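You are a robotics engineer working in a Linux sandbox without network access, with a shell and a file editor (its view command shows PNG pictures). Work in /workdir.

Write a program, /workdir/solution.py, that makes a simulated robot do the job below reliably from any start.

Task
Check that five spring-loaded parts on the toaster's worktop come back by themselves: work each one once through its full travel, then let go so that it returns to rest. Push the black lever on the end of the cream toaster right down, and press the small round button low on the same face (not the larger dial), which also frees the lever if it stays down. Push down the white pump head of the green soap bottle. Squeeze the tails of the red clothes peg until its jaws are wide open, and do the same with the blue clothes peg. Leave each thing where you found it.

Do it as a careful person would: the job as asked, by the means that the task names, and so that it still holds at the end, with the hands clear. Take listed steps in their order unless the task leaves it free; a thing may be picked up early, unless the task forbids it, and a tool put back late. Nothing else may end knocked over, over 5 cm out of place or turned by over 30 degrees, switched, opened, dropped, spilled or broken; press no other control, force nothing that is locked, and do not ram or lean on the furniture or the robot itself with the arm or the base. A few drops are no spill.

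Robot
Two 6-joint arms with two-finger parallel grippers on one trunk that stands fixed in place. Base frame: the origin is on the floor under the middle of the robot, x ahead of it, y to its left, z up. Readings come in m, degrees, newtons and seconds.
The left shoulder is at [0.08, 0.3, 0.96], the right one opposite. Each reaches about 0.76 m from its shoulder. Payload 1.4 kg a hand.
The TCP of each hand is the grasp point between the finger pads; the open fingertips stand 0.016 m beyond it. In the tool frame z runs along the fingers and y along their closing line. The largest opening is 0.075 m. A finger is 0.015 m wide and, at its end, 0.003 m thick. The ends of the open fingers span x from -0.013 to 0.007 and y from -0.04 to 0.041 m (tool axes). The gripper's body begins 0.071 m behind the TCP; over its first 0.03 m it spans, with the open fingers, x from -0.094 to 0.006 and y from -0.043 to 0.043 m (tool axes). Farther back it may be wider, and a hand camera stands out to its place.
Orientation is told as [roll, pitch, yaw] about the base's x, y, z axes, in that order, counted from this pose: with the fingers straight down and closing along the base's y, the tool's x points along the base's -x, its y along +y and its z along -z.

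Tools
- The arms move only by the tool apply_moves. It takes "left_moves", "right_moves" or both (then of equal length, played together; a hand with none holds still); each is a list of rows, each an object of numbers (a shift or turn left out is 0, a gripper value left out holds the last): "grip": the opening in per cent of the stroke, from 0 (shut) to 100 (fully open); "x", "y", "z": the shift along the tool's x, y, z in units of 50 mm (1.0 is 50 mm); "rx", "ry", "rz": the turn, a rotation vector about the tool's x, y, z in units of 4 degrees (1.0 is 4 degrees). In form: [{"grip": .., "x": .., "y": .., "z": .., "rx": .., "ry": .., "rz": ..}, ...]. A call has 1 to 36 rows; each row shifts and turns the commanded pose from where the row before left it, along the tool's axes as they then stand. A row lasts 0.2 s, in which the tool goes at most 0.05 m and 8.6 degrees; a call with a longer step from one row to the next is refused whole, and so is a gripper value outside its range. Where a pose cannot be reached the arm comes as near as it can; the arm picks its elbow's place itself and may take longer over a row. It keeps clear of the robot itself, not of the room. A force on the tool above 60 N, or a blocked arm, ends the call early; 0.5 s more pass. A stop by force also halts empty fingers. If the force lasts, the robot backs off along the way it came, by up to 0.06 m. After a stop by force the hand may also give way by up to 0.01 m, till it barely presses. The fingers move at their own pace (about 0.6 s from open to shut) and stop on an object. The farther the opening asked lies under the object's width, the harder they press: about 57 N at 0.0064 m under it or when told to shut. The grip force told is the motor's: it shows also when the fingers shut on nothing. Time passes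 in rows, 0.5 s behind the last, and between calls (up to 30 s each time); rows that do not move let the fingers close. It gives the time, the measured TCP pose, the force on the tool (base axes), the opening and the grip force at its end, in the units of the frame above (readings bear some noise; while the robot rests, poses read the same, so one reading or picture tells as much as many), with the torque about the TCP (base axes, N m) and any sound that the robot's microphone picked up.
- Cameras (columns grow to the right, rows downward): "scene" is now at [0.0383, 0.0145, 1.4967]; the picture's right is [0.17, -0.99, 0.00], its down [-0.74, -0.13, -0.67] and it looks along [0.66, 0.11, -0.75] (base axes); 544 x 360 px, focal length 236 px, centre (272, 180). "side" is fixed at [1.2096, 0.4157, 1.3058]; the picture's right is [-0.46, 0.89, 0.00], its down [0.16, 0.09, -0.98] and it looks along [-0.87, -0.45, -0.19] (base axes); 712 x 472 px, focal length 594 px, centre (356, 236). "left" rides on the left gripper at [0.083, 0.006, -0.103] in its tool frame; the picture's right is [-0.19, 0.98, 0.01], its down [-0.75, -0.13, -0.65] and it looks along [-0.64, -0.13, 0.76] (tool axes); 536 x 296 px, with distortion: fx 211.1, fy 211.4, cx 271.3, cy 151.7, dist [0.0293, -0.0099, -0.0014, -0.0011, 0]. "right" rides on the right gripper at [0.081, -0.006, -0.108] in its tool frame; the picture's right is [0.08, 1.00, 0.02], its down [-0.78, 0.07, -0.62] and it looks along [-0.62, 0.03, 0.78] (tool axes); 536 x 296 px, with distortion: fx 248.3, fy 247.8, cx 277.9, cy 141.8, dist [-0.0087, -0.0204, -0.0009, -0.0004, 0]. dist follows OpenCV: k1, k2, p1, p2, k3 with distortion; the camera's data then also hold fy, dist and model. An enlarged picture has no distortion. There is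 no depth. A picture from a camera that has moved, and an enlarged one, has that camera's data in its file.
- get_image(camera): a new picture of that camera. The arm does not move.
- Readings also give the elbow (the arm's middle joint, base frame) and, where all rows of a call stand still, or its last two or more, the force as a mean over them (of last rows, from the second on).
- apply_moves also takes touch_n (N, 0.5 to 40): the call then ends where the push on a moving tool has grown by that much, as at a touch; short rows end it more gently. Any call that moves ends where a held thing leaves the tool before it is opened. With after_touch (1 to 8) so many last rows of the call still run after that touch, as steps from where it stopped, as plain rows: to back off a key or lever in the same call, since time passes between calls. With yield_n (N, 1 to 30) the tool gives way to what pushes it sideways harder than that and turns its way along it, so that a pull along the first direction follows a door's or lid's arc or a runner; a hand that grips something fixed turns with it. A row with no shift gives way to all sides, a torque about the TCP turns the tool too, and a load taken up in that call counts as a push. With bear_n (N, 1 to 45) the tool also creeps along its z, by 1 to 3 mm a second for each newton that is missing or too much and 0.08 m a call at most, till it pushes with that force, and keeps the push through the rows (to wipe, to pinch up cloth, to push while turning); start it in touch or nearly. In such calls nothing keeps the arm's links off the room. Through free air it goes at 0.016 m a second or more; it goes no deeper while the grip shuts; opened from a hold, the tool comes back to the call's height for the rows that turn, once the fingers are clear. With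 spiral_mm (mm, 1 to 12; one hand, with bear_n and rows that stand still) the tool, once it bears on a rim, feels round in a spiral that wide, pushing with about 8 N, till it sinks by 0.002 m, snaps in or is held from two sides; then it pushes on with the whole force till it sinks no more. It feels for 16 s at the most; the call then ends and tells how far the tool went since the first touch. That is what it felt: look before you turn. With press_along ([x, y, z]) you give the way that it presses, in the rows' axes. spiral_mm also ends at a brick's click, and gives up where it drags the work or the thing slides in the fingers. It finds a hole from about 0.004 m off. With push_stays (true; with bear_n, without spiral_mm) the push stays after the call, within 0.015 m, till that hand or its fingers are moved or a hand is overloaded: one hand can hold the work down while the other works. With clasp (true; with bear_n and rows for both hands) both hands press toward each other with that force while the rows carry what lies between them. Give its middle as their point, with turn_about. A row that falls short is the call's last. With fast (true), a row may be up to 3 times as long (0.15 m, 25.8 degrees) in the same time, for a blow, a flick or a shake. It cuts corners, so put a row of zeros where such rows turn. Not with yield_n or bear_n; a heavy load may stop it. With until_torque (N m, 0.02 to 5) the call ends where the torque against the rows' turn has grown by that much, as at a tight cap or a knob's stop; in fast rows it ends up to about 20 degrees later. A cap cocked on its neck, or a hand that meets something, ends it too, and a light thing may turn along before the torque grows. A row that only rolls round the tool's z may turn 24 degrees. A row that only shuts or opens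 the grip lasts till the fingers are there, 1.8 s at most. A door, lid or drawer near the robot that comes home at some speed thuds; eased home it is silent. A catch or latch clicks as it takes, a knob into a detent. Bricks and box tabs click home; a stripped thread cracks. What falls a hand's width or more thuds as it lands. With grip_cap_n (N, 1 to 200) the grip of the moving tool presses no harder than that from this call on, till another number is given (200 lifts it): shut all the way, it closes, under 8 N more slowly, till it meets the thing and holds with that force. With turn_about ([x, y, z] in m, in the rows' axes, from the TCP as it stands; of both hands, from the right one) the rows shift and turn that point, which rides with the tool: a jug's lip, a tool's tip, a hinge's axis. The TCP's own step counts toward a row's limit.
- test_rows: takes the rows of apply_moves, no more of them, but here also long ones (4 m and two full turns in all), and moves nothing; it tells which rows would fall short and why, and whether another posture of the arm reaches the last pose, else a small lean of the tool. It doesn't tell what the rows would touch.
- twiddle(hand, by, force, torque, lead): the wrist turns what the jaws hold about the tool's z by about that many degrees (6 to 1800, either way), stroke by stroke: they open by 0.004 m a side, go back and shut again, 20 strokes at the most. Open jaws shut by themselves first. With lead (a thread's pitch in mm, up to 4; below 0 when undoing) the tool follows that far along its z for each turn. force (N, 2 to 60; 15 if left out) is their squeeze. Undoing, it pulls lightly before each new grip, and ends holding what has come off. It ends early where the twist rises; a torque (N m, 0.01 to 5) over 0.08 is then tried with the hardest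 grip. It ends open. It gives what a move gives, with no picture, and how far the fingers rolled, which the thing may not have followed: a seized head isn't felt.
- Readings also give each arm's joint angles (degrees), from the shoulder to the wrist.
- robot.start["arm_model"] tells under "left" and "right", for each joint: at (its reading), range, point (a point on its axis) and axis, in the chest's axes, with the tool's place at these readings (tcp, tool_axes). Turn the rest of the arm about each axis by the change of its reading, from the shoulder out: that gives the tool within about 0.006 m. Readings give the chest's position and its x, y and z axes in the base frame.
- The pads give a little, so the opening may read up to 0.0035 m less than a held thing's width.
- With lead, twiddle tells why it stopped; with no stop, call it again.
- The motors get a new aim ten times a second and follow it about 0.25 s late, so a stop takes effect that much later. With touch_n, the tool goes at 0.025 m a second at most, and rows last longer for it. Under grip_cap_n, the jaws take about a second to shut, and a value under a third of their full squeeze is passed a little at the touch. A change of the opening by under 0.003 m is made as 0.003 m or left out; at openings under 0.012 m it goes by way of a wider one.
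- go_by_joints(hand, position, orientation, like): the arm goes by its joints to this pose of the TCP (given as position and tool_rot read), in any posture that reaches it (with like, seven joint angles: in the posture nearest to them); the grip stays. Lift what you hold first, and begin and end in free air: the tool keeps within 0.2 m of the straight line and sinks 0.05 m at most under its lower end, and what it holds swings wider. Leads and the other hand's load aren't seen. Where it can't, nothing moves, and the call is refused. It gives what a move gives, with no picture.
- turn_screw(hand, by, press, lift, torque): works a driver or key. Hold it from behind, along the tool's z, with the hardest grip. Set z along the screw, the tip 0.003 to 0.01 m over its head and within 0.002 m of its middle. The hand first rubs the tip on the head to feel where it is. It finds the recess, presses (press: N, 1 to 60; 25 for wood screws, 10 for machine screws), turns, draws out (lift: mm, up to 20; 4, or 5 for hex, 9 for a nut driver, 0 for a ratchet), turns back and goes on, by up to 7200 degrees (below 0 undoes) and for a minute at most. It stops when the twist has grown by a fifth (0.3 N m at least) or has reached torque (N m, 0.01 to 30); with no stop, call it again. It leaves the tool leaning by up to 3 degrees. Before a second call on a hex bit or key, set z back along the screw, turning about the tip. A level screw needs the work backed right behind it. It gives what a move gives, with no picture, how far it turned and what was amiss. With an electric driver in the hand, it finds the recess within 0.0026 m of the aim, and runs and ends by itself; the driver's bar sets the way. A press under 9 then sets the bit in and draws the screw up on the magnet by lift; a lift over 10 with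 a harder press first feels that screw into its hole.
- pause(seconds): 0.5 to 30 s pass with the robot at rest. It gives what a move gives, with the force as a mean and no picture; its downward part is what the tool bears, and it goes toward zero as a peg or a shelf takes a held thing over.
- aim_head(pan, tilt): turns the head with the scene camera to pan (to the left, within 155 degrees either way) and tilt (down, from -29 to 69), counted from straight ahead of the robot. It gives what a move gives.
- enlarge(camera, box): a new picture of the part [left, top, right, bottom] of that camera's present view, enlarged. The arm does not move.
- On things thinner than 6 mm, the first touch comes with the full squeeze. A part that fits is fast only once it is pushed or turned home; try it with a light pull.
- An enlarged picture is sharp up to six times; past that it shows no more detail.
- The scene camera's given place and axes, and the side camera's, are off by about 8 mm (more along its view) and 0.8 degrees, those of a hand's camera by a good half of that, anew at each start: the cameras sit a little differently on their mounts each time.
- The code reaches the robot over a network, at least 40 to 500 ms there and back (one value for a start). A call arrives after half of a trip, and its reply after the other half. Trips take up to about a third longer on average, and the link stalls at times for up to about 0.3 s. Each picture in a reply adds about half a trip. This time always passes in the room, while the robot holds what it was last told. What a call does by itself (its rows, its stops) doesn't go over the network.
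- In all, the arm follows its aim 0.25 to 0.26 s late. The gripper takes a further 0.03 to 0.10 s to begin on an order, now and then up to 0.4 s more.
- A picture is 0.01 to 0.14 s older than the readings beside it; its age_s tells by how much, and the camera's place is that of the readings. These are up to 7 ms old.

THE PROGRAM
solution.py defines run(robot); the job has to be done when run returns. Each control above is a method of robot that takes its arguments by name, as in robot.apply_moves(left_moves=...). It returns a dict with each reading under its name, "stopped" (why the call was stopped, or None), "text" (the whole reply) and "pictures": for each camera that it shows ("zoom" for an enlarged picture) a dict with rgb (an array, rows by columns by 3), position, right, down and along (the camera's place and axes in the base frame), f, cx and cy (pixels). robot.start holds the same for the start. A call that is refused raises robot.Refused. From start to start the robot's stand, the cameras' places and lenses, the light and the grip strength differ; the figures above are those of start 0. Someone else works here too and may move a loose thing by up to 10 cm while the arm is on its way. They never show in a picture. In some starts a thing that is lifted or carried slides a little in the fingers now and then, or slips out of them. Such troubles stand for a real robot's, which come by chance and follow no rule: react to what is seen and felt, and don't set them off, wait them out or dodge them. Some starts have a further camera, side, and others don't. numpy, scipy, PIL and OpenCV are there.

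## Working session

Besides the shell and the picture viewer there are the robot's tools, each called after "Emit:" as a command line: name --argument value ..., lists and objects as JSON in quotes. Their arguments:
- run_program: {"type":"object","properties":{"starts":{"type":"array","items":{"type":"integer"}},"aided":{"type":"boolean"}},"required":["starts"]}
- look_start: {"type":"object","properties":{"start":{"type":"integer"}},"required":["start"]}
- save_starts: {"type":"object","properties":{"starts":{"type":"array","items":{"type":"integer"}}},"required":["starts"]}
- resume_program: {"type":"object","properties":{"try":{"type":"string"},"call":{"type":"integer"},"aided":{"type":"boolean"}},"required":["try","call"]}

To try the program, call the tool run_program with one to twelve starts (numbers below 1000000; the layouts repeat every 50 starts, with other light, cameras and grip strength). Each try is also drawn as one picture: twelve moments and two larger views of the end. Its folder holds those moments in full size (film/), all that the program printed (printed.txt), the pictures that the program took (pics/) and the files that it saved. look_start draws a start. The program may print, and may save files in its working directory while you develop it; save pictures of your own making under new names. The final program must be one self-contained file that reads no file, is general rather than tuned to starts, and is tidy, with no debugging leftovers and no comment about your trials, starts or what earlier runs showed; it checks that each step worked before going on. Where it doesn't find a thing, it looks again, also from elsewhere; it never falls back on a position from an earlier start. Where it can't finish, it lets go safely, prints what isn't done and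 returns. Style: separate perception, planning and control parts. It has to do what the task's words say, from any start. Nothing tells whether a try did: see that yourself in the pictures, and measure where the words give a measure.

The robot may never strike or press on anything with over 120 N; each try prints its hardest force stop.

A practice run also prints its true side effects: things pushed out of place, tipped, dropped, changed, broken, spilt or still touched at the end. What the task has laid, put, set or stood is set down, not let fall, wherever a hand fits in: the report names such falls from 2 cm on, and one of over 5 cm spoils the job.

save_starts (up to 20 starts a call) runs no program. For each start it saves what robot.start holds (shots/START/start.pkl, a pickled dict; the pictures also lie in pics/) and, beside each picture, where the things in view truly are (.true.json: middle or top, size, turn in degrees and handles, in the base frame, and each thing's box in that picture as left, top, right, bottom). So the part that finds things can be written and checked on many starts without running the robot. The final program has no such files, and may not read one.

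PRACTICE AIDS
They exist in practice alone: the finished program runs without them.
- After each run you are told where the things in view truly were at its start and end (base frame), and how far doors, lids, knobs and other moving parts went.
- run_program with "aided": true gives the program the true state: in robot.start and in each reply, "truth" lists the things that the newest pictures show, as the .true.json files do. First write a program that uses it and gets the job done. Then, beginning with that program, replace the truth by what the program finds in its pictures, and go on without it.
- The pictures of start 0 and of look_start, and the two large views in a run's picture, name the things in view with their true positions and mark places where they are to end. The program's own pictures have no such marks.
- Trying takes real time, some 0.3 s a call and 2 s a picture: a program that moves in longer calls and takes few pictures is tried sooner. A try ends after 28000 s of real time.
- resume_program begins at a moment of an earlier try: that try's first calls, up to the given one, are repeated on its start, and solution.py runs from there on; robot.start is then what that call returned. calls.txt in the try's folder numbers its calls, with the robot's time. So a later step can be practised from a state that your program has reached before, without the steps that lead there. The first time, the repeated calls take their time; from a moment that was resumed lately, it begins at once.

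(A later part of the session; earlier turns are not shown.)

View /workdir/tmp/m0.png

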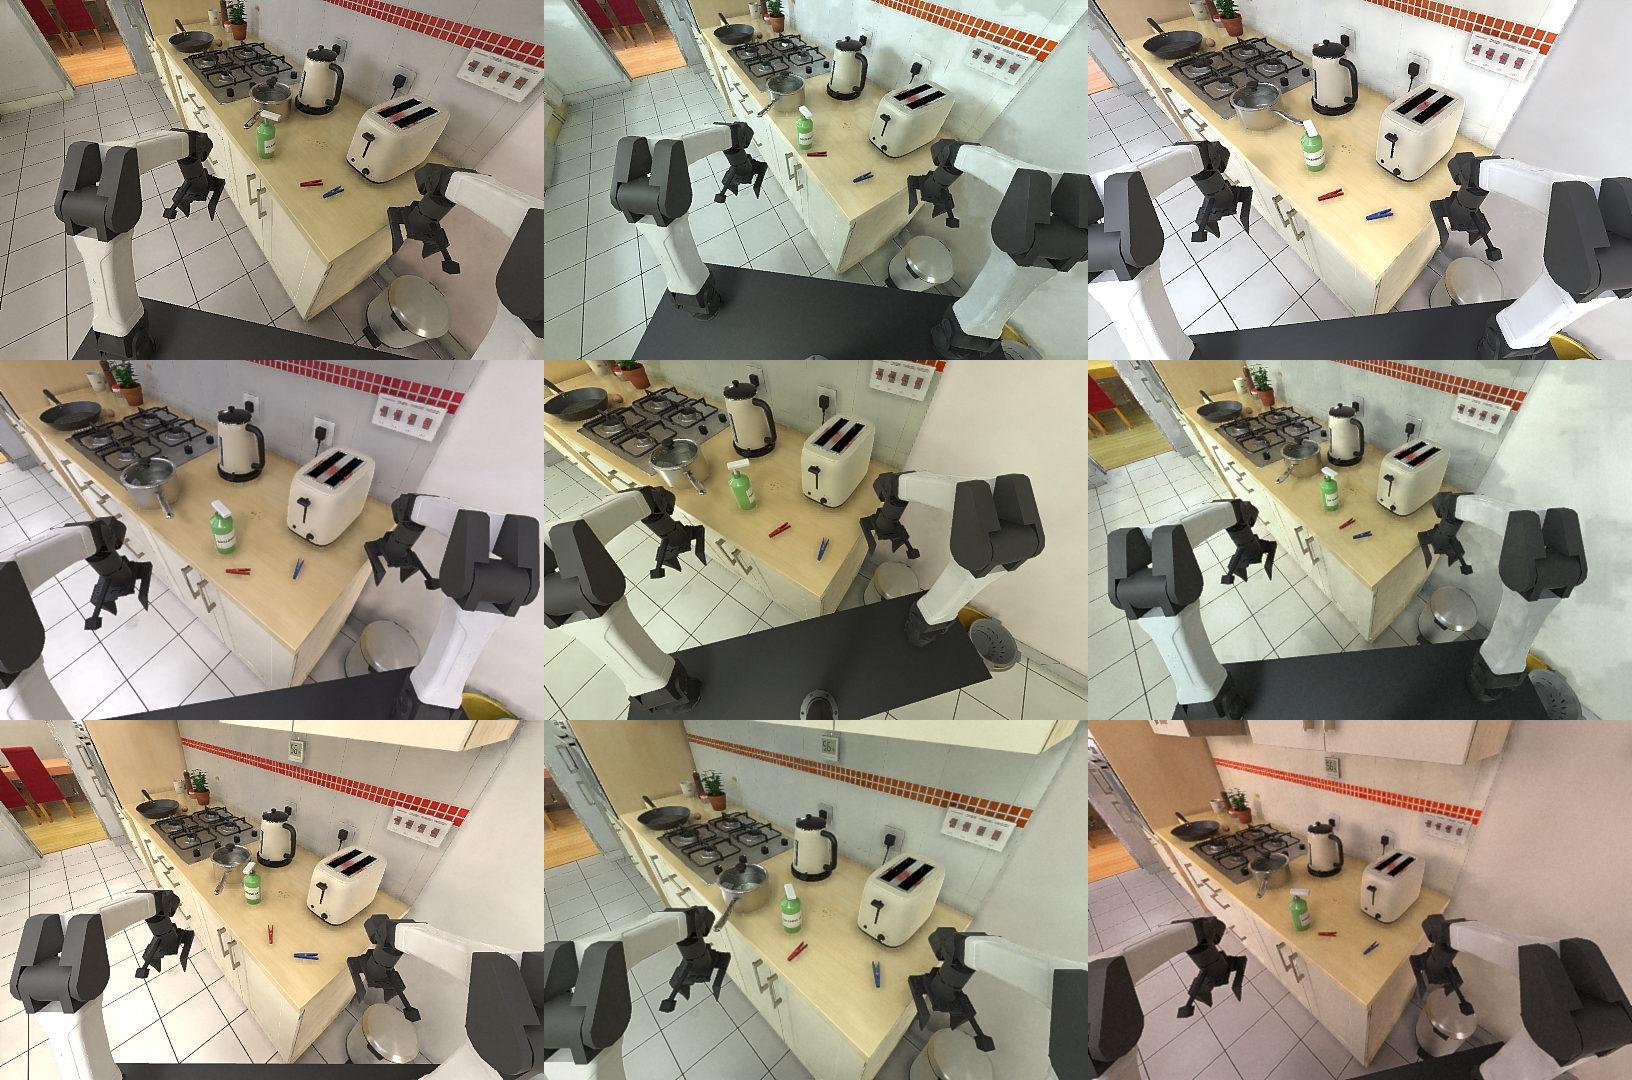

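View /workdir/tmp/m1.png

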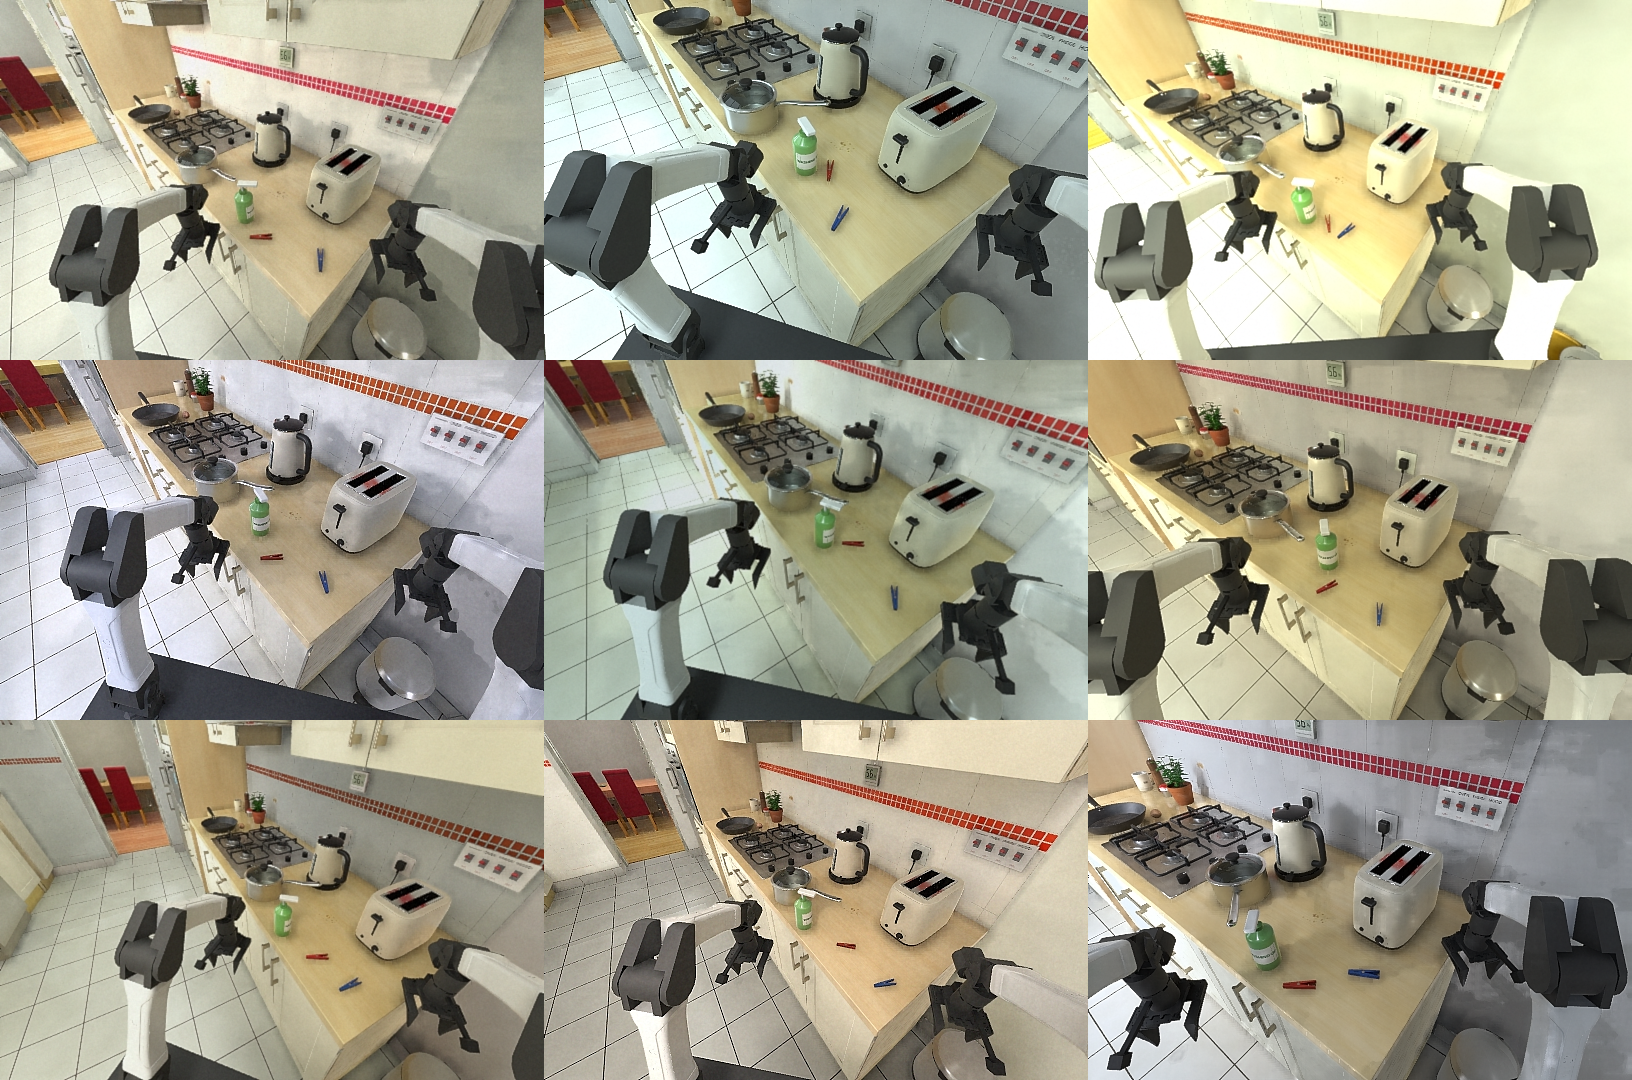

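```bash
cd /workdir; cat > tmp/lst.py <<'E'
import json,pickle,sys,glob
for i in range(20):
    d=pickle.load(open(f'shots/{i}/start.pkl','rb'))
    print(i,list(d['pictures']),d['head pan, tilt'],d['left_position'],d['right_position'],d['chest position'],d['pictures']['scene']['f'],d['pictures']['scene']['position'])
    for t in json.load(open(f'shots/{i}/pics/000_scene.true.json'))['things']:
        print('    ',t['name'][-24:].ljust(24),t['centre'],t.get('handles',''),t.get('size',''),t.get('yaw',''),t.get('pivot',''),t.get('shut_open',''),t.get('now',''))
E
python3 tmp/lst.py
```

```text
0 ['scene', 'right', 'left', 'side'] [9.8, 48.3] [0.3993, 0.2977, 0.8857] [0.3974, -0.3026, 0.8847] [0.0, -0.0, 0.9599] 235.7 [0.0383 0.0145 1.4967]
     toaster lever            [0.712, -0.245, 1.036] [[0.633, -0.157, 1.073]]    [0.0, 0.076] -0.0
     toaster cancel button    [0.664, -0.146, 0.948] [[0.663, -0.145, 0.948]]    [0.0, 0.002] -0.0
     hing-up liquid pump head [0.675, 0.133, 1.074] [[0.68, 0.15, 1.08]]    [0.0, 0.016] -0.0
     seventh clothes peg jaw  [0.559, -0.022, 0.915]    [0.563, -0.02, 0.91] [0.0, 16.0] -0.0
     ninth clothes peg jaw    [0.537, -0.092, 0.915]    [0.539, -0.089, 0.91] [0.0, 16.0] -0.0
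     toaster browning dial    [0.617, -0.184, 0.948] [[0.616, -0.183, 0.948]]   [0.62, -0.188, 0.948] [0.0, 250.0] 100.0
     clothes peg              [0.544, -0.088, 0.915]  [0.009, 0.073, 0.01] 39.0   
     washing-up liquid pump   [0.68, 0.15, 0.978]  [0.064, 0.064, 0.135] -18.0   
     clothes peg              [0.568, -0.02, 0.915]  [0.009, 0.073, 0.01] 20.0   
     toaster                  [0.732, -0.269, 1.005]  [0.17, 0.27, 0.19] -138.0   
1 ['scene', 'right', 'left', 'side'] [6.9, 52.8] [0.3929, 0.2999, 0.8891] [0.3962, -0.2971, 0.884] [0.0001, -0.0, 0.9601] 207.7 [0.0341 0.0097 1.4901]
     toaster lever            [0.713, -0.237, 1.033] [[0.638, -0.144, 1.07]]    [0.0, 0.076] -0.0
     hing-up liquid pump head [0.627, 0.12, 1.071] [[0.642, 0.131, 1.077]]    [0.0, 0.016] -0.0
     seventh clothes peg jaw  [0.584, 0.077, 0.912]    [0.588, 0.079, 0.907] [0.0, 16.0] -0.0
     ninth clothes peg jaw    [0.492, -0.099, 0.912]    [0.496, -0.096, 0.907] [0.0, 16.0] -0.0
     clothes peg              [0.501, -0.095, 0.912]  [0.009, 0.077, 0.011] 32.0   
     toaster browning dial    [0.621, -0.17, 0.945] [[0.62, -0.17, 0.945]]   [0.625, -0.175, 0.945] [0.0, 250.0] 100.0
     clothes peg              [0.594, 0.078, 0.912]  [0.009, 0.077, 0.011] 11.0   
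     washing-up liquid pump   [0.642, 0.131, 0.974]  [0.064, 0.064, 0.135] -53.0   
     toaster                  [0.732, -0.261, 1.002]  [0.17, 0.27, 0.19] -141.0   
2 ['scene', 'right', 'left', 'side'] [-6.6, 49.7] [0.399, 0.3006, 0.885] [0.306, -0.3003, 0.8842] [0.0, -0.0, 0.9602] 254.6 [ 0.0375 -0.0097  1.4945]
     toaster lever            [0.614, -0.236, 1.031] [[0.537, -0.145, 1.067]]    [0.0, 0.076] -0.0
     toaster cancel button    [0.568, -0.136, 0.942] [[0.567, -0.135, 0.942]]    [0.0, 0.002] -0.0
     hing-up liquid pump head [0.591, 0.068, 1.068] [[0.609, 0.073, 1.074]]    [0.0, 0.016] -0.0
     seventh clothes peg jaw  [0.473, 0.029, 0.91]    [0.477, 0.031, 0.905] [0.0, 16.0] -0.0
     ninth clothes peg jaw    [0.392, -0.103, 0.91]    [0.396, -0.101, 0.905] [0.0, 16.0] -0.0
     clothes peg              [0.401, -0.102, 0.91]  [0.009, 0.076, 0.01] 11.0   
     toaster browning dial    [0.52, -0.172, 0.942] [[0.52, -0.171, 0.942]]   [0.524, -0.177, 0.942] [0.0, 250.0] 100.0
     clothes peg              [0.482, 0.03, 0.91]  [0.009, 0.076, 0.01] 17.0   
     washing-up liquid pump   [0.609, 0.073, 0.972]  [0.064, 0.064, 0.135] -73.0   
     toaster                  [0.634, -0.26, 0.999]  [0.17, 0.27, 0.19] -140.0   
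3 ['scene', 'right', 'left', 'side'] [-8.8, 48.5] [0.3939, 0.303, 0.8904] [0.379, -0.4084, 0.8857] [0.0002, -0.0001, 0.9601] 256.4 [ 0.0383 -0.013   1.4963]
     toaster lever            [0.611, -0.262, 1.041] [[0.534, -0.171, 1.078]]    [0.0, 0.076] -0.0
     hing-up liquid pump head [0.533, 0.039, 1.079] [[0.549, 0.048, 1.085]]    [0.0, 0.016] -0.0
     seventh clothes peg jaw  [0.447, 0.02, 0.92]    [0.451, 0.02, 0.915] [0.0, 16.0] -0.0
     ninth clothes peg jaw    [0.431, -0.15, 0.92]    [0.432, -0.146, 0.915] [0.0, 16.0] -0.0
     toaster browning dial    [0.517, -0.198, 0.953] [[0.517, -0.197, 0.953]]   [0.521, -0.203, 0.953] [0.0, 250.0] 100.0
     clothes peg              [0.436, -0.143, 0.92]  [0.008, 0.068, 0.009] 60.0   
     clothes peg              [0.455, 0.017, 0.92]  [0.008, 0.068, 0.009] -11.0   
     toaster                  [0.631, -0.286, 1.01]  [0.17, 0.27, 0.19] -140.0   
     washing-up liquid pump   [0.549, 0.048, 0.982]  [0.064, 0.064, 0.135] -61.0   
     saucepan                 [0.758, 0.255, 0.964] [[0.657, 0.214, 1.0]] [0.344, 0.178, 0.097] -158.0   
     hood isolator switch     [0.64, -0.512, 1.211] [[0.637, -0.508, 1.213]]   [0.648, -0.522, 1.205] [0.0, 50.0] 0.0
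     fridge isolator switch   [0.671, -0.486, 1.211] [[0.667, -0.482, 1.213]]   [0.679, -0.496, 1.205] [0.0, 50.0] 0.0
4 ['scene', 'right', 'left', 'side'] [-13.5, 57.4] [0.3993, 0.3036, 0.886] [0.3068, -0.3004, 0.8844] [0.0, 0.0, 0.96] 212.4 [ 0.0271 -0.0175  1.4839]
     toaster lever            [0.597, -0.205, 1.044] [[0.515, -0.12, 1.081]]    [0.0, 0.076] -0.0
     hing-up liquid pump head [0.587, 0.09, 1.082] [[0.585, 0.107, 1.088]]    [0.0, 0.016] -0.0
     seventh clothes peg jaw  [0.435, 0.014, 0.923]    [0.439, 0.017, 0.918] [0.0, 16.0] -0.0
     ninth clothes peg jaw    [0.335, -0.107, 0.923]    [0.337, -0.103, 0.918] [0.0, 16.0] -0.0
     clothes peg              [0.341, -0.1, 0.923]  [0.009, 0.077, 0.011] 58.0   
     toaster browning dial    [0.5, -0.147, 0.956] [[0.499, -0.147, 0.956]]   [0.504, -0.152, 0.956] [0.0, 250.0] 100.0
     washing-up liquid pump   [0.585, 0.107, 0.985]  [0.064, 0.064, 0.135] 6.0   
     clothes peg              [0.444, 0.017, 0.923]  [0.009, 0.077, 0.011] 26.0   
     toaster                  [0.619, -0.228, 1.013]  [0.17, 0.27, 0.19] -136.0   
     saucepan                 [0.721, 0.293, 0.967] [[0.623, 0.246, 1.003]] [0.344, 0.178, 0.097] -154.0   
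     saucepan lid             [0.797, 0.329, 1.033] [[0.797, 0.329, 1.056]] [0.18, 0.18, 0.058] -154.0   
     king cupboard right door [0.372, 0.06, 0.517] [[0.458, 0.198, 0.723]]   [0.224, -0.073, 0.008] [0.0, 100.0] 0.0
5 ['scene', 'right', 'left', 'side'] [-4.4, 51.8] [0.3979, 0.3029, 0.8868] [0.3964, -0.3, 0.8853] [-0.0, -0.0, 0.9601] 208.4 [ 0.0355 -0.0064  1.4915]
     toaster lever            [0.703, -0.239, 1.045] [[0.629, -0.146, 1.081]]    [0.0, 0.076] -0.0
     toaster cancel button    [0.661, -0.138, 0.956] [[0.66, -0.137, 0.956]]    [0.0, 0.002] -0.0
     hing-up liquid pump head [0.671, 0.048, 1.082] [[0.684, 0.06, 1.088]]    [0.0, 0.016] -0.0
     seventh clothes peg jaw  [0.573, 0.001, 0.923]    [0.576, 0.004, 0.918] [0.0, 16.0] -0.0
     ninth clothes peg jaw    [0.513, -0.049, 0.923]    [0.516, -0.047, 0.918] [0.0, 16.0] -0.0
     toaster browning dial    [0.612, -0.172, 0.956] [[0.611, -0.172, 0.956]]   [0.616, -0.177, 0.956] [0.0, 250.0] 100.0
     clothes peg              [0.521, -0.048, 0.923]  [0.008, 0.069, 0.01] 13.0   
     toaster                  [0.723, -0.264, 1.013]  [0.17, 0.27, 0.19] -141.0   
     clothes peg              [0.581, 0.005, 0.923]  [0.008, 0.069, 0.01] 37.0   
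     washing-up liquid pump   [0.684, 0.06, 0.986]  [0.064, 0.064, 0.135] -48.0   
6 ['scene', 'right', 'left', 'side'] [-0.6, 42.4] [0.3977, 0.3022, 0.8859] [0.3067, -0.2974, 0.8843] [-0.0001, 0.0001, 0.96] 216.7 [ 4.5100e-02 -1.0000e-03  1.5057e+00]
     toaster lever            [0.655, -0.258, 1.039] [[0.58, -0.166, 1.076]]    [0.0, 0.076] -0.0
     toaster cancel button    [0.611, -0.157, 0.951] [[0.61, -0.155, 0.951]]    [0.0, 0.002] -0.0
     hing-up liquid pump head [0.671, 0.069, 1.077] [[0.688, 0.063, 1.083]]    [0.0, 0.016] -0.0
     seventh clothes peg jaw  [0.508, -0.01, 0.918]    [0.507, -0.006, 0.913] [0.0, 16.0] -0.0
     ninth clothes peg jaw    [0.419, -0.115, 0.918]    [0.424, -0.114, 0.913] [0.0, 16.0] -0.0
     clothes peg              [0.428, -0.116, 0.918]  [0.009, 0.076, 0.011] -3.0   
     toaster browning dial    [0.563, -0.192, 0.951] [[0.562, -0.191, 0.951]]   [0.566, -0.196, 0.951] [0.0, 250.0] 100.0
     clothes peg              [0.509, -0.001, 0.918]  [0.009, 0.076, 0.011] 91.0   
     toaster                  [0.675, -0.282, 1.008]  [0.17, 0.27, 0.19] -141.0   
     washing-up liquid pump   [0.688, 0.063, 0.981]  [0.064, 0.064, 0.135] -109.0   
7 ['scene', 'right', 'left', 'side'] [-1.7, 39.8] [0.3968, 0.2997, 0.8846] [0.3067, -0.2991, 0.8845] [0.0002, -0.0, 0.96] 248.3 [ 0.0471 -0.0029  1.5099]
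     toaster lever            [0.634, -0.26, 1.032] [[0.552, -0.174, 1.069]]    [0.0, 0.076] -0.0
     toaster cancel button    [0.583, -0.163, 0.944] [[0.582, -0.161, 0.944]]    [0.0, 0.002] -0.0
     hing-up liquid pump head [0.607, 0.064, 1.07] [[0.625, 0.068, 1.076]]    [0.0, 0.016] -0.0
     seventh clothes peg jaw  [0.515, 0.046, 0.911]    [0.516, 0.05, 0.906] [0.0, 16.0] -0.0
     ninth clothes peg jaw    [0.434, -0.177, 0.911]    [0.433, -0.172, 0.906] [0.0, 16.0] -0.0
     clothes peg              [0.436, -0.168, 0.911]  [0.009, 0.078, 0.011] 83.0   
     toaster browning dial    [0.537, -0.201, 0.944] [[0.536, -0.201, 0.944]]   [0.541, -0.206, 0.944] [0.0, 250.0] 100.0
     clothes peg              [0.521, 0.053, 0.911]  [0.009, 0.078, 0.011] 52.0   
     washing-up liquid pump   [0.625, 0.068, 0.973]  [0.064, 0.064, 0.135] -77.0   
     toaster                  [0.655, -0.283, 1.001]  [0.17, 0.27, 0.19] -136.0   
     saucepan                 [0.698, 0.252, 0.954] [[0.589, 0.263, 0.991]] [0.344, 0.178, 0.097] 174.0   
     saucepan lid             [0.781, 0.244, 1.021] [[0.781, 0.244, 1.044]] [0.18, 0.18, 0.058] 174.0   
8 ['scene', 'right', 'left', 'side'] [-10.8, 39.8] [0.398, 0.3031, 0.8853] [0.3029, -0.3008, 0.8843] [0.0, -0.0, 0.9599] 211.5 [ 0.0456 -0.0174  1.5098]
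     toaster lever            [0.688, -0.265, 1.03] [[0.612, -0.173, 1.067]]    [0.0, 0.076] -0.0
     hing-up liquid pump head [0.63, 0.065, 1.068] [[0.635, 0.082, 1.074]]    [0.0, 0.016] -0.0
     seventh clothes peg jaw  [0.569, -0.004, 0.909]    [0.573, -0.004, 0.904] [0.0, 16.0] -0.0
     ninth clothes peg jaw    [0.478, -0.149, 0.909]    [0.481, -0.146, 0.904] [0.0, 16.0] -0.0
     clothes peg              [0.485, -0.146, 0.909]  [0.008, 0.067, 0.009] 33.0   
     toaster browning dial    [0.595, -0.2, 0.942] [[0.595, -0.199, 0.942]]   [0.599, -0.204, 0.942] [0.0, 250.0] 100.0
     washing-up liquid pump   [0.635, 0.082, 0.971]  [0.064, 0.064, 0.135] -17.0   
     toaster                  [0.708, -0.289, 0.999]  [0.17, 0.27, 0.19] -140.0   
9 ['scene', 'right', 'left', 'side'] [7.0, 39.3] [0.3968, 0.2995, 0.8849] [0.3971, -0.3007, 0.8843] [-0.0001, 0.0001, 0.9601] 211.3 [0.0469 0.0114 1.5108]
     toaster lever            [0.68, -0.156, 1.035] [[0.589, -0.08, 1.072]]    [0.0, 0.076] -0.0
     hing-up liquid pump head [0.568, 0.156, 1.073] [[0.567, 0.174, 1.079]]    [0.0, 0.016] -0.0
     seventh clothes peg jaw  [0.482, 0.106, 0.914]    [0.487, 0.107, 0.909] [0.0, 16.0] -0.0
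     ninth clothes peg jaw    [0.424, -0.092, 0.914]    [0.424, -0.087, 0.909] [0.0, 16.0] -0.0
     clothes peg              [0.492, 0.106, 0.914]  [0.009, 0.076, 0.011] 9.0   
     clothes peg              [0.426, -0.083, 0.914]  [0.009, 0.076, 0.011] 87.0   
     washing-up liquid pump   [0.567, 0.174, 0.976]  [0.064, 0.064, 0.135] 3.0   
     toaster browning dial    [0.577, -0.109, 0.947] [[0.576, -0.108, 0.947]]   [0.581, -0.113, 0.947] [0.0, 250.0] 100.0
     toaster                  [0.704, -0.176, 1.004]  [0.17, 0.27, 0.19] -130.0   
     saucepan                 [0.762, 0.372, 0.957] [[0.701, 0.281, 0.994]] [0.344, 0.178, 0.097] -124.0   
     king cupboard right door [0.428, 0.084, 0.508] [[0.498, 0.23, 0.714]]   [0.294, -0.064, -0.001] [0.0, 100.0] 0.0
10 ['scene', 'right', 'left', 'side'] [15.9, 49.5] [0.3041, 0.2981, 0.8854] [0.3971, -0.2997, 0.8847] [0.0, 0.0, 0.9599] 279.6 [0.035  0.0231 1.4949]
     toaster lever            [0.646, -0.095, 1.043] [[0.553, -0.022, 1.079]]    [0.0, 0.076] -0.0
     hing-up liquid pump head [0.533, 0.195, 1.08] [[0.546, 0.207, 1.086]]    [0.0, 0.016] -0.0
     seventh clothes peg jaw  [0.553, 0.135, 0.922]    [0.552, 0.139, 0.916] [0.0, 16.0] -0.0
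     ninth clothes peg jaw    [0.405, 0.072, 0.922]    [0.405, 0.077, 0.916] [0.0, 16.0] -0.0
     clothes peg              [0.408, 0.081, 0.922]  [0.009, 0.074, 0.01] 78.0   
     washing-up liquid pump   [0.546, 0.207, 0.984]  [0.064, 0.064, 0.135] -50.0   
     clothes peg              [0.553, 0.144, 0.922]  [0.009, 0.074, 0.01] 100.0   
     toaster browning dial    [0.542, -0.051, 0.954] [[0.541, -0.051, 0.954]]   [0.546, -0.055, 0.954] [0.0, 250.0] 100.0
     toaster                  [0.671, -0.114, 1.011]  [0.17, 0.27, 0.19] -128.0   
     king cupboard right door [0.386, 0.136, 0.515] [[0.451, 0.285, 0.721]]   [0.258, -0.017, 0.006] [0.0, 100.0] 0.0
     saucepan                 [0.721, 0.363, 0.965] [[0.735, 0.254, 1.002]] [0.344, 0.178, 0.097] -83.0   
11 ['scene', 'right', 'left', 'side'] [-3.0, 44.7] [0.3979, 0.2996, 0.8858] [0.3966, -0.303, 0.885] [0.0001, 0.0, 0.9599] 228.3 [ 0.0429 -0.0046  1.5021]
     toaster lever            [0.642, -0.172, 1.028] [[0.551, -0.095, 1.065]]    [0.0, 0.076] -0.0
     hing-up liquid pump head [0.498, 0.128, 1.066] [[0.502, 0.146, 1.072]]    [0.0, 0.016] -0.0
     seventh clothes peg jaw  [0.468, 0.071, 0.907]    [0.467, 0.075, 0.902] [0.0, 16.0] -0.0
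     ninth clothes peg jaw    [0.432, 0.017, 0.907]    [0.434, 0.02, 0.902] [0.0, 16.0] -0.0
     washing-up liquid pump   [0.502, 0.146, 0.97]  [0.064, 0.064, 0.135] -13.0   
     clothes peg              [0.468, 0.079, 0.907]  [0.008, 0.067, 0.009] 98.0   
     toaster browning dial    [0.539, -0.124, 0.94] [[0.538, -0.124, 0.94]]   [0.544, -0.128, 0.94] [0.0, 250.0] 100.0
     clothes peg              [0.439, 0.022, 0.907]  [0.008, 0.067, 0.009] 42.0   
     toaster                  [0.665, -0.192, 0.997]  [0.17, 0.27, 0.19] -130.0   
     saucepan                 [0.715, 0.348, 0.951] [[0.643, 0.266, 0.987]] [0.344, 0.178, 0.097] -131.0   
     saucepan lid             [0.77, 0.411, 1.017] [[0.77, 0.411, 1.041]] [0.18, 0.18, 0.058] -131.0   
     king cupboard right door [0.391, 0.069, 0.501] [[0.462, 0.215, 0.707]]   [0.257, -0.078, -0.008] [0.0, 100.0] 0.0
12 ['scene', 'right', 'left', 'side'] [12.0, 48.1] [0.3929, 0.3027, 0.8893] [0.3975, -0.3014, 0.8844] [-0.0001, -0.0001, 0.96] 233.6 [0.0379 0.0178 1.4969]
     toaster lever            [0.658, -0.139, 1.045] [[0.569, -0.061, 1.082]]    [0.0, 0.076] -0.0
     hing-up liquid pump head [0.578, 0.164, 1.083] [[0.592, 0.174, 1.089]]    [0.0, 0.016] -0.0
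     seventh clothes peg jaw  [0.476, 0.11, 0.924]    [0.479, 0.112, 0.919] [0.0, 16.0] -0.0
     ninth clothes peg jaw    [0.426, -0.059, 0.924]    [0.424, -0.055, 0.919] [0.0, 16.0] -0.0
     clothes peg              [0.484, 0.112, 0.924]  [0.008, 0.07, 0.01] 18.0   
     washing-up liquid pump   [0.592, 0.174, 0.986]  [0.064, 0.064, 0.135] -55.0   
     clothes peg              [0.424, -0.051, 0.924]  [0.008, 0.07, 0.01] 106.0   
     toaster browning dial    [0.556, -0.09, 0.957] [[0.556, -0.089, 0.957]]   [0.561, -0.094, 0.957] [0.0, 250.0] 100.0
     toaster                  [0.682, -0.16, 1.014]  [0.17, 0.27, 0.19] -131.0   
     saucepan                 [0.756, 0.319, 0.968] [[0.725, 0.214, 1.004]] [0.344, 0.178, 0.097] -106.0   
     saucepan lid             [0.779, 0.399, 1.034] [[0.779, 0.399, 1.057]] [0.18, 0.18, 0.058] -106.0   
     king cupboard right door [0.411, 0.106, 0.518] [[0.485, 0.251, 0.724]]   [0.275, -0.04, 0.009] [0.0, 100.0] 0.0
13 ['scene', 'right', 'left', 'side'] [10.7, 46.4] [0.3975, 0.2996, 0.8846] [0.3046, -0.3009, 0.8842] [-0.0, -0.0002, 0.9601] 240.6 [0.0399 0.0162 1.4996]
     toaster lever            [0.639, -0.238, 1.036] [[0.557, -0.151, 1.073]]    [0.0, 0.076] -0.0
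     toaster cancel button    [0.588, -0.14, 0.948] [[0.587, -0.139, 0.948]]    [0.0, 0.002] -0.0
     hing-up liquid pump head [0.579, 0.068, 1.074] [[0.584, 0.085, 1.08]]    [0.0, 0.016] -0.0
     seventh clothes peg jaw  [0.587, -0.01, 0.915]    [0.591, -0.008, 0.91] [0.0, 16.0] -0.0
     ninth clothes peg jaw    [0.412, -0.142, 0.915]    [0.41, -0.138, 0.91] [0.0, 16.0] -0.0
     clothes peg              [0.412, -0.133, 0.915]  [0.009, 0.074, 0.01] 91.0   
     toaster browning dial    [0.542, -0.179, 0.948] [[0.541, -0.178, 0.948]]   [0.546, -0.183, 0.948] [0.0, 250.0] 100.0
     washing-up liquid pump   [0.584, 0.085, 0.978]  [0.064, 0.064, 0.135] -18.0   
     clothes peg              [0.596, -0.01, 0.915]  [0.009, 0.074, 0.01] 7.0   
     toaster                  [0.66, -0.26, 1.005]  [0.17, 0.27, 0.19] -137.0   
     saucepan                 [0.759, 0.18, 0.959] [[0.712, 0.081, 0.995]] [0.344, 0.178, 0.097] -115.0   
     saucepan lid             [0.795, 0.255, 1.025] [[0.795, 0.255, 1.049]] [0.18, 0.18, 0.058] -115.0   
14 ['scene', 'right', 'left', 'side'] [-1.1, 41.7] [0.3976, 0.3006, 0.8854] [0.3978, -0.3029, 0.8844] [0.0002, -0.0, 0.9599] 254.2 [ 0.0456 -0.0017  1.5068]
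     toaster lever            [0.691, -0.19, 1.027] [[0.598, -0.116, 1.063]]    [0.0, 0.076] -0.0
     hing-up liquid pump head [0.594, 0.083, 1.064] [[0.612, 0.086, 1.07]]    [0.0, 0.016] -0.0
     seventh clothes peg jaw  [0.51, 0.085, 0.905]    [0.513, 0.087, 0.9] [0.0, 16.0] -0.0
     ninth clothes peg jaw    [0.42, -0.063, 0.905]    [0.42, -0.059, 0.9] [0.0, 16.0] -0.0
     clothes peg              [0.518, 0.088, 0.905]  [0.008, 0.067, 0.009] 33.0   
     clothes peg              [0.422, -0.055, 0.905]  [0.008, 0.067, 0.009] 83.0   
     toaster browning dial    [0.587, -0.146, 0.938] [[0.586, -0.145, 0.938]]   [0.591, -0.149, 0.938] [0.0, 250.0] 100.0
     washing-up liquid pump   [0.612, 0.086, 0.968]  [0.064, 0.064, 0.135] -81.0   
     toaster                  [0.715, -0.21, 0.995]  [0.17, 0.27, 0.19] -129.0   
     saucepan                 [0.755, 0.268, 0.949] [[0.671, 0.198, 0.986]] [0.344, 0.178, 0.097] -141.0   
     saucepan lid             [0.819, 0.321, 1.016] [[0.819, 0.321, 1.039]] [0.18, 0.18, 0.058] -141.0   
15 ['scene', 'right', 'left', 'side'] [17.2, 38.6] [0.3985, 0.2993, 0.8864] [0.3984, -0.303, 0.8848] [0.0001, -0.0, 0.96] 213.8 [0.044  0.0279 1.5119]
     toaster lever            [0.686, -0.226, 1.027] [[0.602, -0.142, 1.063]]    [0.0, 0.076] -0.0
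     toaster cancel button    [0.632, -0.13, 0.938] [[0.631, -0.129, 0.938]]    [0.0, 0.002] -0.0
     hing-up liquid pump head [0.605, 0.136, 1.064] [[0.604, 0.154, 1.07]]    [0.0, 0.016] -0.0
     seventh clothes peg jaw  [0.516, 0.008, 0.906]    [0.52, 0.01, 0.9] [0.0, 16.0] -0.0
     ninth clothes peg jaw    [0.444, -0.104, 0.906]    [0.446, -0.1, 0.9] [0.0, 16.0] -0.0
     clothes peg              [0.452, -0.098, 0.906]  [0.009, 0.077, 0.011] 42.0   
     toaster browning dial    [0.587, -0.17, 0.938] [[0.587, -0.169, 0.938]]   [0.592, -0.174, 0.938] [0.0, 250.0] 100.0
     washing-up liquid pump   [0.604, 0.154, 0.968]  [0.064, 0.064, 0.135] 6.0   
     clothes peg              [0.526, 0.01, 0.906]  [0.009, 0.077, 0.011] 19.0   
     toaster                  [0.708, -0.247, 0.995]  [0.17, 0.27, 0.19] -135.0   
     saucepan                 [0.828, 0.222, 0.949] [[0.83, 0.112, 0.985]] [0.344, 0.178, 0.097] -89.0   
     saucepan lid             [0.827, 0.305, 1.016] [[0.827, 0.305, 1.039]] [0.18, 0.18, 0.058] -89.0   
16 ['scene', 'right', 'left', 'side'] [9.1, 40.2] [0.3929, 0.2997, 0.8897] [0.3047, -0.3004, 0.8842] [-0.0, 0.0001, 0.96] 211.8 [0.0458 0.0146 1.5094]
     toaster lever            [0.672, -0.247, 1.036] [[0.59, -0.16, 1.073]]    [0.0, 0.076] -0.0
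     hing-up liquid pump head [0.612, 0.141, 1.074] [[0.617, 0.158, 1.08]]    [0.0, 0.016] -0.0
     seventh clothes peg jaw  [0.53, -0.008, 0.914]    [0.534, -0.007, 0.91] [0.0, 16.0] -0.0
     ninth clothes peg jaw    [0.403, -0.131, 0.914]    [0.406, -0.129, 0.91] [0.0, 16.0] -0.0
     clothes peg              [0.411, -0.129, 0.914]  [0.008, 0.067, 0.009] 20.0   
     washing-up liquid pump   [0.617, 0.158, 0.977]  [0.064, 0.064, 0.135] -16.0   
     toaster browning dial    [0.575, -0.188, 0.948] [[0.574, -0.187, 0.948]]   [0.579, -0.192, 0.948] [0.0, 250.0] 100.0
     clothes peg              [0.538, -0.009, 0.914]  [0.008, 0.067, 0.009] -2.0   
     saucepan                 [0.755, 0.175, 0.959] [[0.703, 0.079, 0.995]] [0.344, 0.178, 0.097] -119.0   
     toaster                  [0.694, -0.269, 1.005]  [0.17, 0.27, 0.19] -136.0   
     saucepan lid             [0.795, 0.248, 1.025] [[0.795, 0.248, 1.048]] [0.18, 0.18, 0.058] -119.0   
17 ['scene', 'right', 'left', 'side'] [-13.8, 41.2] [0.3965, 0.3012, 0.8862] [0.3788, -0.4096, 0.8855] [0.0, 0.0001, 0.9599] 282.7 [ 0.0434 -0.0219  1.5076]
     toaster lever            [0.599, -0.249, 1.037] [[0.523, -0.157, 1.074]]    [0.0, 0.076] -0.0
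     hing-up liquid pump head [0.518, 0.103, 1.075] [[0.536, 0.101, 1.081]]    [0.0, 0.016] -0.0
     seventh clothes peg jaw  [0.439, 0.032, 0.917]    [0.444, 0.032, 0.911] [0.0, 16.0] -0.0
     ninth clothes peg jaw    [0.435, -0.124, 0.917]    [0.44, -0.124, 0.911] [0.0, 16.0] -0.0
     washing-up liquid pump   [0.536, 0.101, 0.979]  [0.064, 0.064, 0.135] -96.0   
     toaster browning dial    [0.506, -0.184, 0.949] [[0.506, -0.183, 0.949]]   [0.51, -0.188, 0.949] [0.0, 250.0] 100.0
     clothes peg              [0.448, 0.029, 0.917]  [0.009, 0.077, 0.011] -12.0   
     clothes peg              [0.444, -0.128, 0.917]  [0.009, 0.077, 0.011] -20.0   
     toaster                  [0.619, -0.272, 1.006]  [0.17, 0.27, 0.19] -140.0   
     saucepan                 [0.765, 0.178, 0.96] [[0.655, 0.174, 0.996]] [0.344, 0.178, 0.097] -178.0   
18 ['scene', 'right', 'left', 'side'] [6.5, 49.0] [0.3974, 0.2999, 0.8855] [0.3065, -0.3007, 0.8848] [0.0, -0.0001, 0.9601] 278.8 [0.0382 0.0097 1.4955]
     toaster lever            [0.649, -0.234, 1.046] [[0.575, -0.14, 1.083]]    [0.0, 0.076] -0.0
     toaster cancel button    [0.607, -0.132, 0.958] [[0.606, -0.131, 0.958]]    [0.0, 0.002] -0.0
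     hing-up liquid pump head [0.607, 0.153, 1.084] [[0.62, 0.165, 1.09]]    [0.0, 0.016] -0.0
     seventh clothes peg jaw  [0.503, 0.034, 0.925]    [0.503, 0.038, 0.92] [0.0, 16.0] -0.0
     ninth clothes peg jaw    [0.469, -0.051, 0.925]    [0.472, -0.048, 0.92] [0.0, 16.0] -0.0
     washing-up liquid pump   [0.62, 0.165, 0.987]  [0.064, 0.064, 0.135] -48.0   
     clothes peg              [0.506, 0.042, 0.925]  [0.009, 0.072, 0.01] 73.0   
     toaster browning dial    [0.558, -0.166, 0.958] [[0.557, -0.166, 0.958]]   [0.562, -0.171, 0.958] [0.0, 250.0] 100.0
     clothes peg              [0.477, -0.047, 0.925]  [0.009, 0.072, 0.01] 36.0   
     toaster                  [0.669, -0.258, 1.015]  [0.17, 0.27, 0.19] -142.0   
     king cupboard right door [0.451, 0.052, 0.519] [[0.549, 0.181, 0.725]]   [0.29, -0.066, 0.01] [0.0, 100.0] 0.0
19 ['scene', 'right', 'left', 'side'] [16.2, 41.9] [0.3978, 0.3021, 0.8852] [0.3969, -0.3006, 0.8843] [-0.0002, -0.0001, 0.9599] 237.3 [0.0418 0.0256 1.5065]
     toaster lever            [0.648, -0.18, 1.034] [[0.567, -0.092, 1.071]]    [0.0, 0.076] -0.0
     toaster cancel button    [0.598, -0.082, 0.946] [[0.597, -0.08, 0.946]]    [0.0, 0.002] -0.0
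     hing-up liquid pump head [0.543, 0.157, 1.072] [[0.561, 0.16, 1.078]]    [0.0, 0.016] -0.0
     seventh clothes peg jaw  [0.575, 0.06, 0.913]    [0.574, 0.064, 0.908] [0.0, 16.0] -0.0
     ninth clothes peg jaw    [0.471, -0.026, 0.913]    [0.469, -0.022, 0.908] [0.0, 16.0] -0.0
     washing-up liquid pump   [0.561, 0.16, 0.975]  [0.064, 0.064, 0.135] -80.0   
     toaster browning dial    [0.551, -0.12, 0.946] [[0.551, -0.119, 0.946]]   [0.555, -0.124, 0.946] [0.0, 250.0] 100.0
     clothes peg              [0.47, -0.017, 0.913]  [0.008, 0.071, 0.01] 102.0   
     clothes peg              [0.576, 0.069, 0.913]  [0.008, 0.071, 0.01] 89.0   
     toaster                  [0.669, -0.202, 1.003]  [0.17, 0.27, 0.19] -137.0   
     king cupboard right door [0.427, 0.09, 0.507] [[0.515, 0.226, 0.713]]   [0.277, -0.041, -0.002] [0.0, 100.0] 0.0
     saucepan                 [0.773, 0.257, 0.957] [[0.666, 0.235, 0.993]] [0.344, 0.178, 0.097] -168.0   
```

```bash
cd /workdir; cat > solution.py <<'E'
import numpy as np
def proj(c,p):
    d=np.array(p)-c['position']; z=d@c['along']
    return c['cx']+c['f']*(d@c['right'])/z, c['cy']+c['f']*(d@c['down'])/z
def run(robot):
    s=robot.start
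    c=s['pictures']['scene']
    print(s['truth'])
    for p,w in [([0.64,-0.16,1.0],50),([0.64,-0.16,1.0],30),([0.68,0.15,1.0],30),([0.555,-0.055,0.915],25),([0.4,0.3,0.95],50),([0.4,-0.3,0.95],60)]:
        u,v=proj(c,p)
        r=robot.enlarge(camera='scene',box=[int(u-w*1.5),int(v-w),int(u+w*1.5),int(v+w)])
        z=r['pictures']['zoom']
        print({k:(v.shape if k=='rgb' else v) for k,v in z.items()}); print(r['text']); print(list(r))
    r=robot.enlarge(camera='scene',box=[300,100,340,200]); z=r['pictures']['zoom']; print({k:(v.shape if k=='rgb' else v) for k,v in z.items()})
    r=robot.enlarge(camera='side',box=[470,280,650,460]); z=r['pictures']['zoom']; print({k:(v.shape if k=='rgb' else v) for k,v in z.items()})
    r=robot.enlarge(camera='side',box=[120,270,420,460]); z=r['pictures']['zoom']; print({k:(v.shape if k=='rgb' else v) for k,v in z.items()})
    r=robot.enlarge(camera='left',box=[0,0,536,296]); z=r['pictures']['zoom']; print({k:(v.shape if k=='rgb' else v) for k,v in z.items()})
    r=robot.apply_moves(left_moves=[{'z':-1,'grip':0}]*4+[{}]*3)
    print(r['text']); print(list(r), list(r['pictures']))
    r=robot.aim_head(pan=0,tilt=45)
    print(r['text']); print(list(r), list(r['pictures']))
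    r=robot.test_rows(left_moves=[{'x':-5},{'x':-5}])
    print(r)
    r=robot.get_image(camera='left')
    print(r['text']); print(list(r), list(r['pictures']))
    r=robot.pause(seconds=0.5)
    print(r['text']); print(list(r), list(r['pictures']))
    print([m for m in dir(robot) if not m.startswith('_')])
E
```

```text
(no output)
```

Emit:
run_program --starts '[0]' --aided true

```text
start 0: the program ran to its end; ended at 8 s after 15 calls; force stops 0; side effects: none; picture: runs/002_start0/film.png
truly, at the start (base frame, m): toaster lever middle [0.712, -0.245, 1.036], slid to -0.0 (shut 0.0, open 0.076); toaster cancel button middle [0.664, -0.146, 0.948], slid to -0.0 (shut 0.0, open 0.002); washing-up liquid pump head middle [0.675, 0.133, 1.074], slid to -0.0 (shut 0.0, open 0.016); seventh clothes peg jaw middle [0.559, -0.022, 0.915], turned to -0.0 degrees (shut 0.0, open 16.0); ninth clothes peg jaw middle [0.537, -0.092, 0.915], turned to -0.0 degrees (shut 0.0, open 16.0); toaster browning dial middle [0.617, -0.184, 0.948], turned to 100.0 degrees (shut 0.0, open 250.0); clothes peg middle [0.544, -0.088, 0.915], turned 39.0 degrees; washing-up liquid pump middle [0.68, 0.15, 0.978], turned -18.0 degrees; clothes peg middle [0.568, -0.02, 0.915], turned 20.0 degrees; toaster middle [0.732, -0.269, 1.005], turned -138.0 degrees
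truly, at the end (base frame, m): toaster lever middle [0.712, -0.245, 1.036], slid to -0.0 (shut 0.0, open 0.076); toaster cancel button middle [0.664, -0.146, 0.948], slid to -0.0 (shut 0.0, open 0.002); washing-up liquid pump head middle [0.675, 0.133, 1.074], slid to -0.0 (shut 0.0, open 0.016); seventh clothes peg jaw middle [0.559, -0.022, 0.915], turned to -0.0 degrees (shut 0.0, open 16.0); ninth clothes peg jaw middle [0.537, -0.092, 0.915], turned to -0.0 degrees (shut 0.0, open 16.0); toaster browning dial middle [0.617, -0.184, 0.948], turned to 100.0 degrees (shut 0.0, open 250.0); clothes peg middle [0.544, -0.088, 0.915], turned 39.0 degrees; washing-up liquid pump middle [0.68, 0.15, 0.978], turned -18.0 degrees; clothes peg middle [0.568, -0.02, 0.915], turned 20.0 degrees; toaster middle [0.732, -0.269, 1.005], turned -138.0 degrees
truly, parts that move: toaster lever slides from 0 (shut) to 76 (open) mm: -0 at the start, -0 to -0 on the way, -0 at the end; toaster cancel button slides from 0 (shut) to 2 (open) mm: -0 at the start, -0 to -0 on the way, -0 at the end; washing-up liquid pump head slides from 0 (shut) to 16 (open) mm: -0 at the start, -0 to -0 on the way, -0 at the end; seventh clothes peg jaw turns from 0 (shut) to 16 (open) degrees: -0 at the start, -0 to -0 on the way, -0 at the end; ninth clothes peg jaw turns from 0 (shut) to 16 (open) degrees: -0 at the start, -0 to -0 on the way, -0 at the end; toaster browning dial turns from 0 (shut) to 250 (open) degrees: 100 at the start, 100 to 100 on the way, 100 at the end
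seventh clothes peg jaw', 'centre': [0.559, -0.022, 0.915], 'moves': 'turns', 'axis': [0.0, 0.0, 1.0], 'pivot': [0.563, -0.02, 0.91], 'now': -0.0, 'shut_open': [0.0, 16.0]}, {'name': 'ninth clothes peg jaw', 'centre': [0.537, -0.092, 0.915], 'moves': 'turns', 'axis': [0.0, 0.0, 1.0], 'pivot': [0.539, -0.089, 0.91], 'now': -0.0, 'shut_open': [0.0, 16.0]}, {'name': 'toaster browning dial', 'centre': [0.617, -0.184, 0.948], 'handles': [[0.616, -0.183, 0.948]], 'moves': 'turns', 'axis': [0.67, -0.75, 0.0], 'pivot': [0.62, -0.188, 0.948], 'now': 100.0, 'shut_open': [0.0, 250.0]}, {'name': 'clothes peg', 'centre': [0.544, -0.088, 0.915], 'size': [0.009, 0.073, 0.01], 'yaw': 39.0, 'tilt': 0, 'foot_top_z': [0.91, 0.92]}, {'name': 'washing-up liquid pump', 'centre': [0.68, 0.15, 0.978], 'size': [0.064, 0.064, 0.135], 'yaw': -18.0, 'tilt': 0, 'foot_top_z': [0.91, 1.045]}, {'name': 'clothes peg', 'centre': [0.568, -0.02, 0.915], 'size': [0.009, 0.073, 0.01], 'yaw': 20.0, 'tilt': 0, 'foot_top_z': [0.91, 0.92]}, {'name': 'toaster', 'centre': [0.732, -0.269, 1.005], 'size': [0.17, 0.27, 0.19], 'yaw': -138.0, 'tilt': 0, 'foot_top_z': [0.91, 1.1]}], 'pictures': {}}
taken
['stopped', 'text', 'taken', 'truth', 'pictures'] ['left']
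time_s: 7.9
left_position: [0.3999, 0.2965, 1.0092]
left_tool_rot: [-0.4, -1.3, -0.6]
left_ft_force: [-1.6, 0.4, -1.8]
left_mean force: [-1.39, 0.09, -2.57]
left_wrist_torque: [-0.06, -0.13, -0.02]
left_finger_gap: 0.0
left_finger_force: 43.5
left_joint angles: [0.4, 24.9, 0.0, 67.1, 86.6, 89.6, -0.2]
left_elbow: [0.1911, 0.2992, 1.1989]
right_position: [0.3974, -0.3028, 0.8847]
right_tool_rot: [-0.4, -0.2, 0.0]
right_ft_force: [0.1, 0.0, 0.2]
right_mean force: [0.03, -0.09, -0.1]
right_wrist_torque: [0.0, 0.01, 0.04]
right_finger_gap: 0.075
right_finger_force: 0.2
right_joint angles: [-0.3, 26.7, 0.0, 93.4, 59.8, 90.4, -0.3]
right_elbow: [0.1989, -0.3011, 1.1959]
chest position: [0.0, -0.0, 0.9599]
chest axes: [[1.0, 0.0, 0.0], [0.0, 1.0, 0.0], [0.0, 0.0, 1.0]]
head pan, tilt: [0.0, 45.0]
['stopped', 'text', 'time_s', 'left_position', 'left_tool_rot', 'left_ft_force', 'left_mean force', 'left_wrist_torque', 'left_finger_gap', 'left_finger_force', 'left_joint angles', 'left_elbow', 'right_position', 'right_tool_rot', 'right_ft_force', 'right_mean force', 'right_wrist_torque', 'right_finger_gap', 'right_finger_force', 'right_joint angles', 'right_elbow', 'chest position', 'chest axes', 'head pan, tilt', 'truth', 'pictures'] []
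['Refused', 'start']
```

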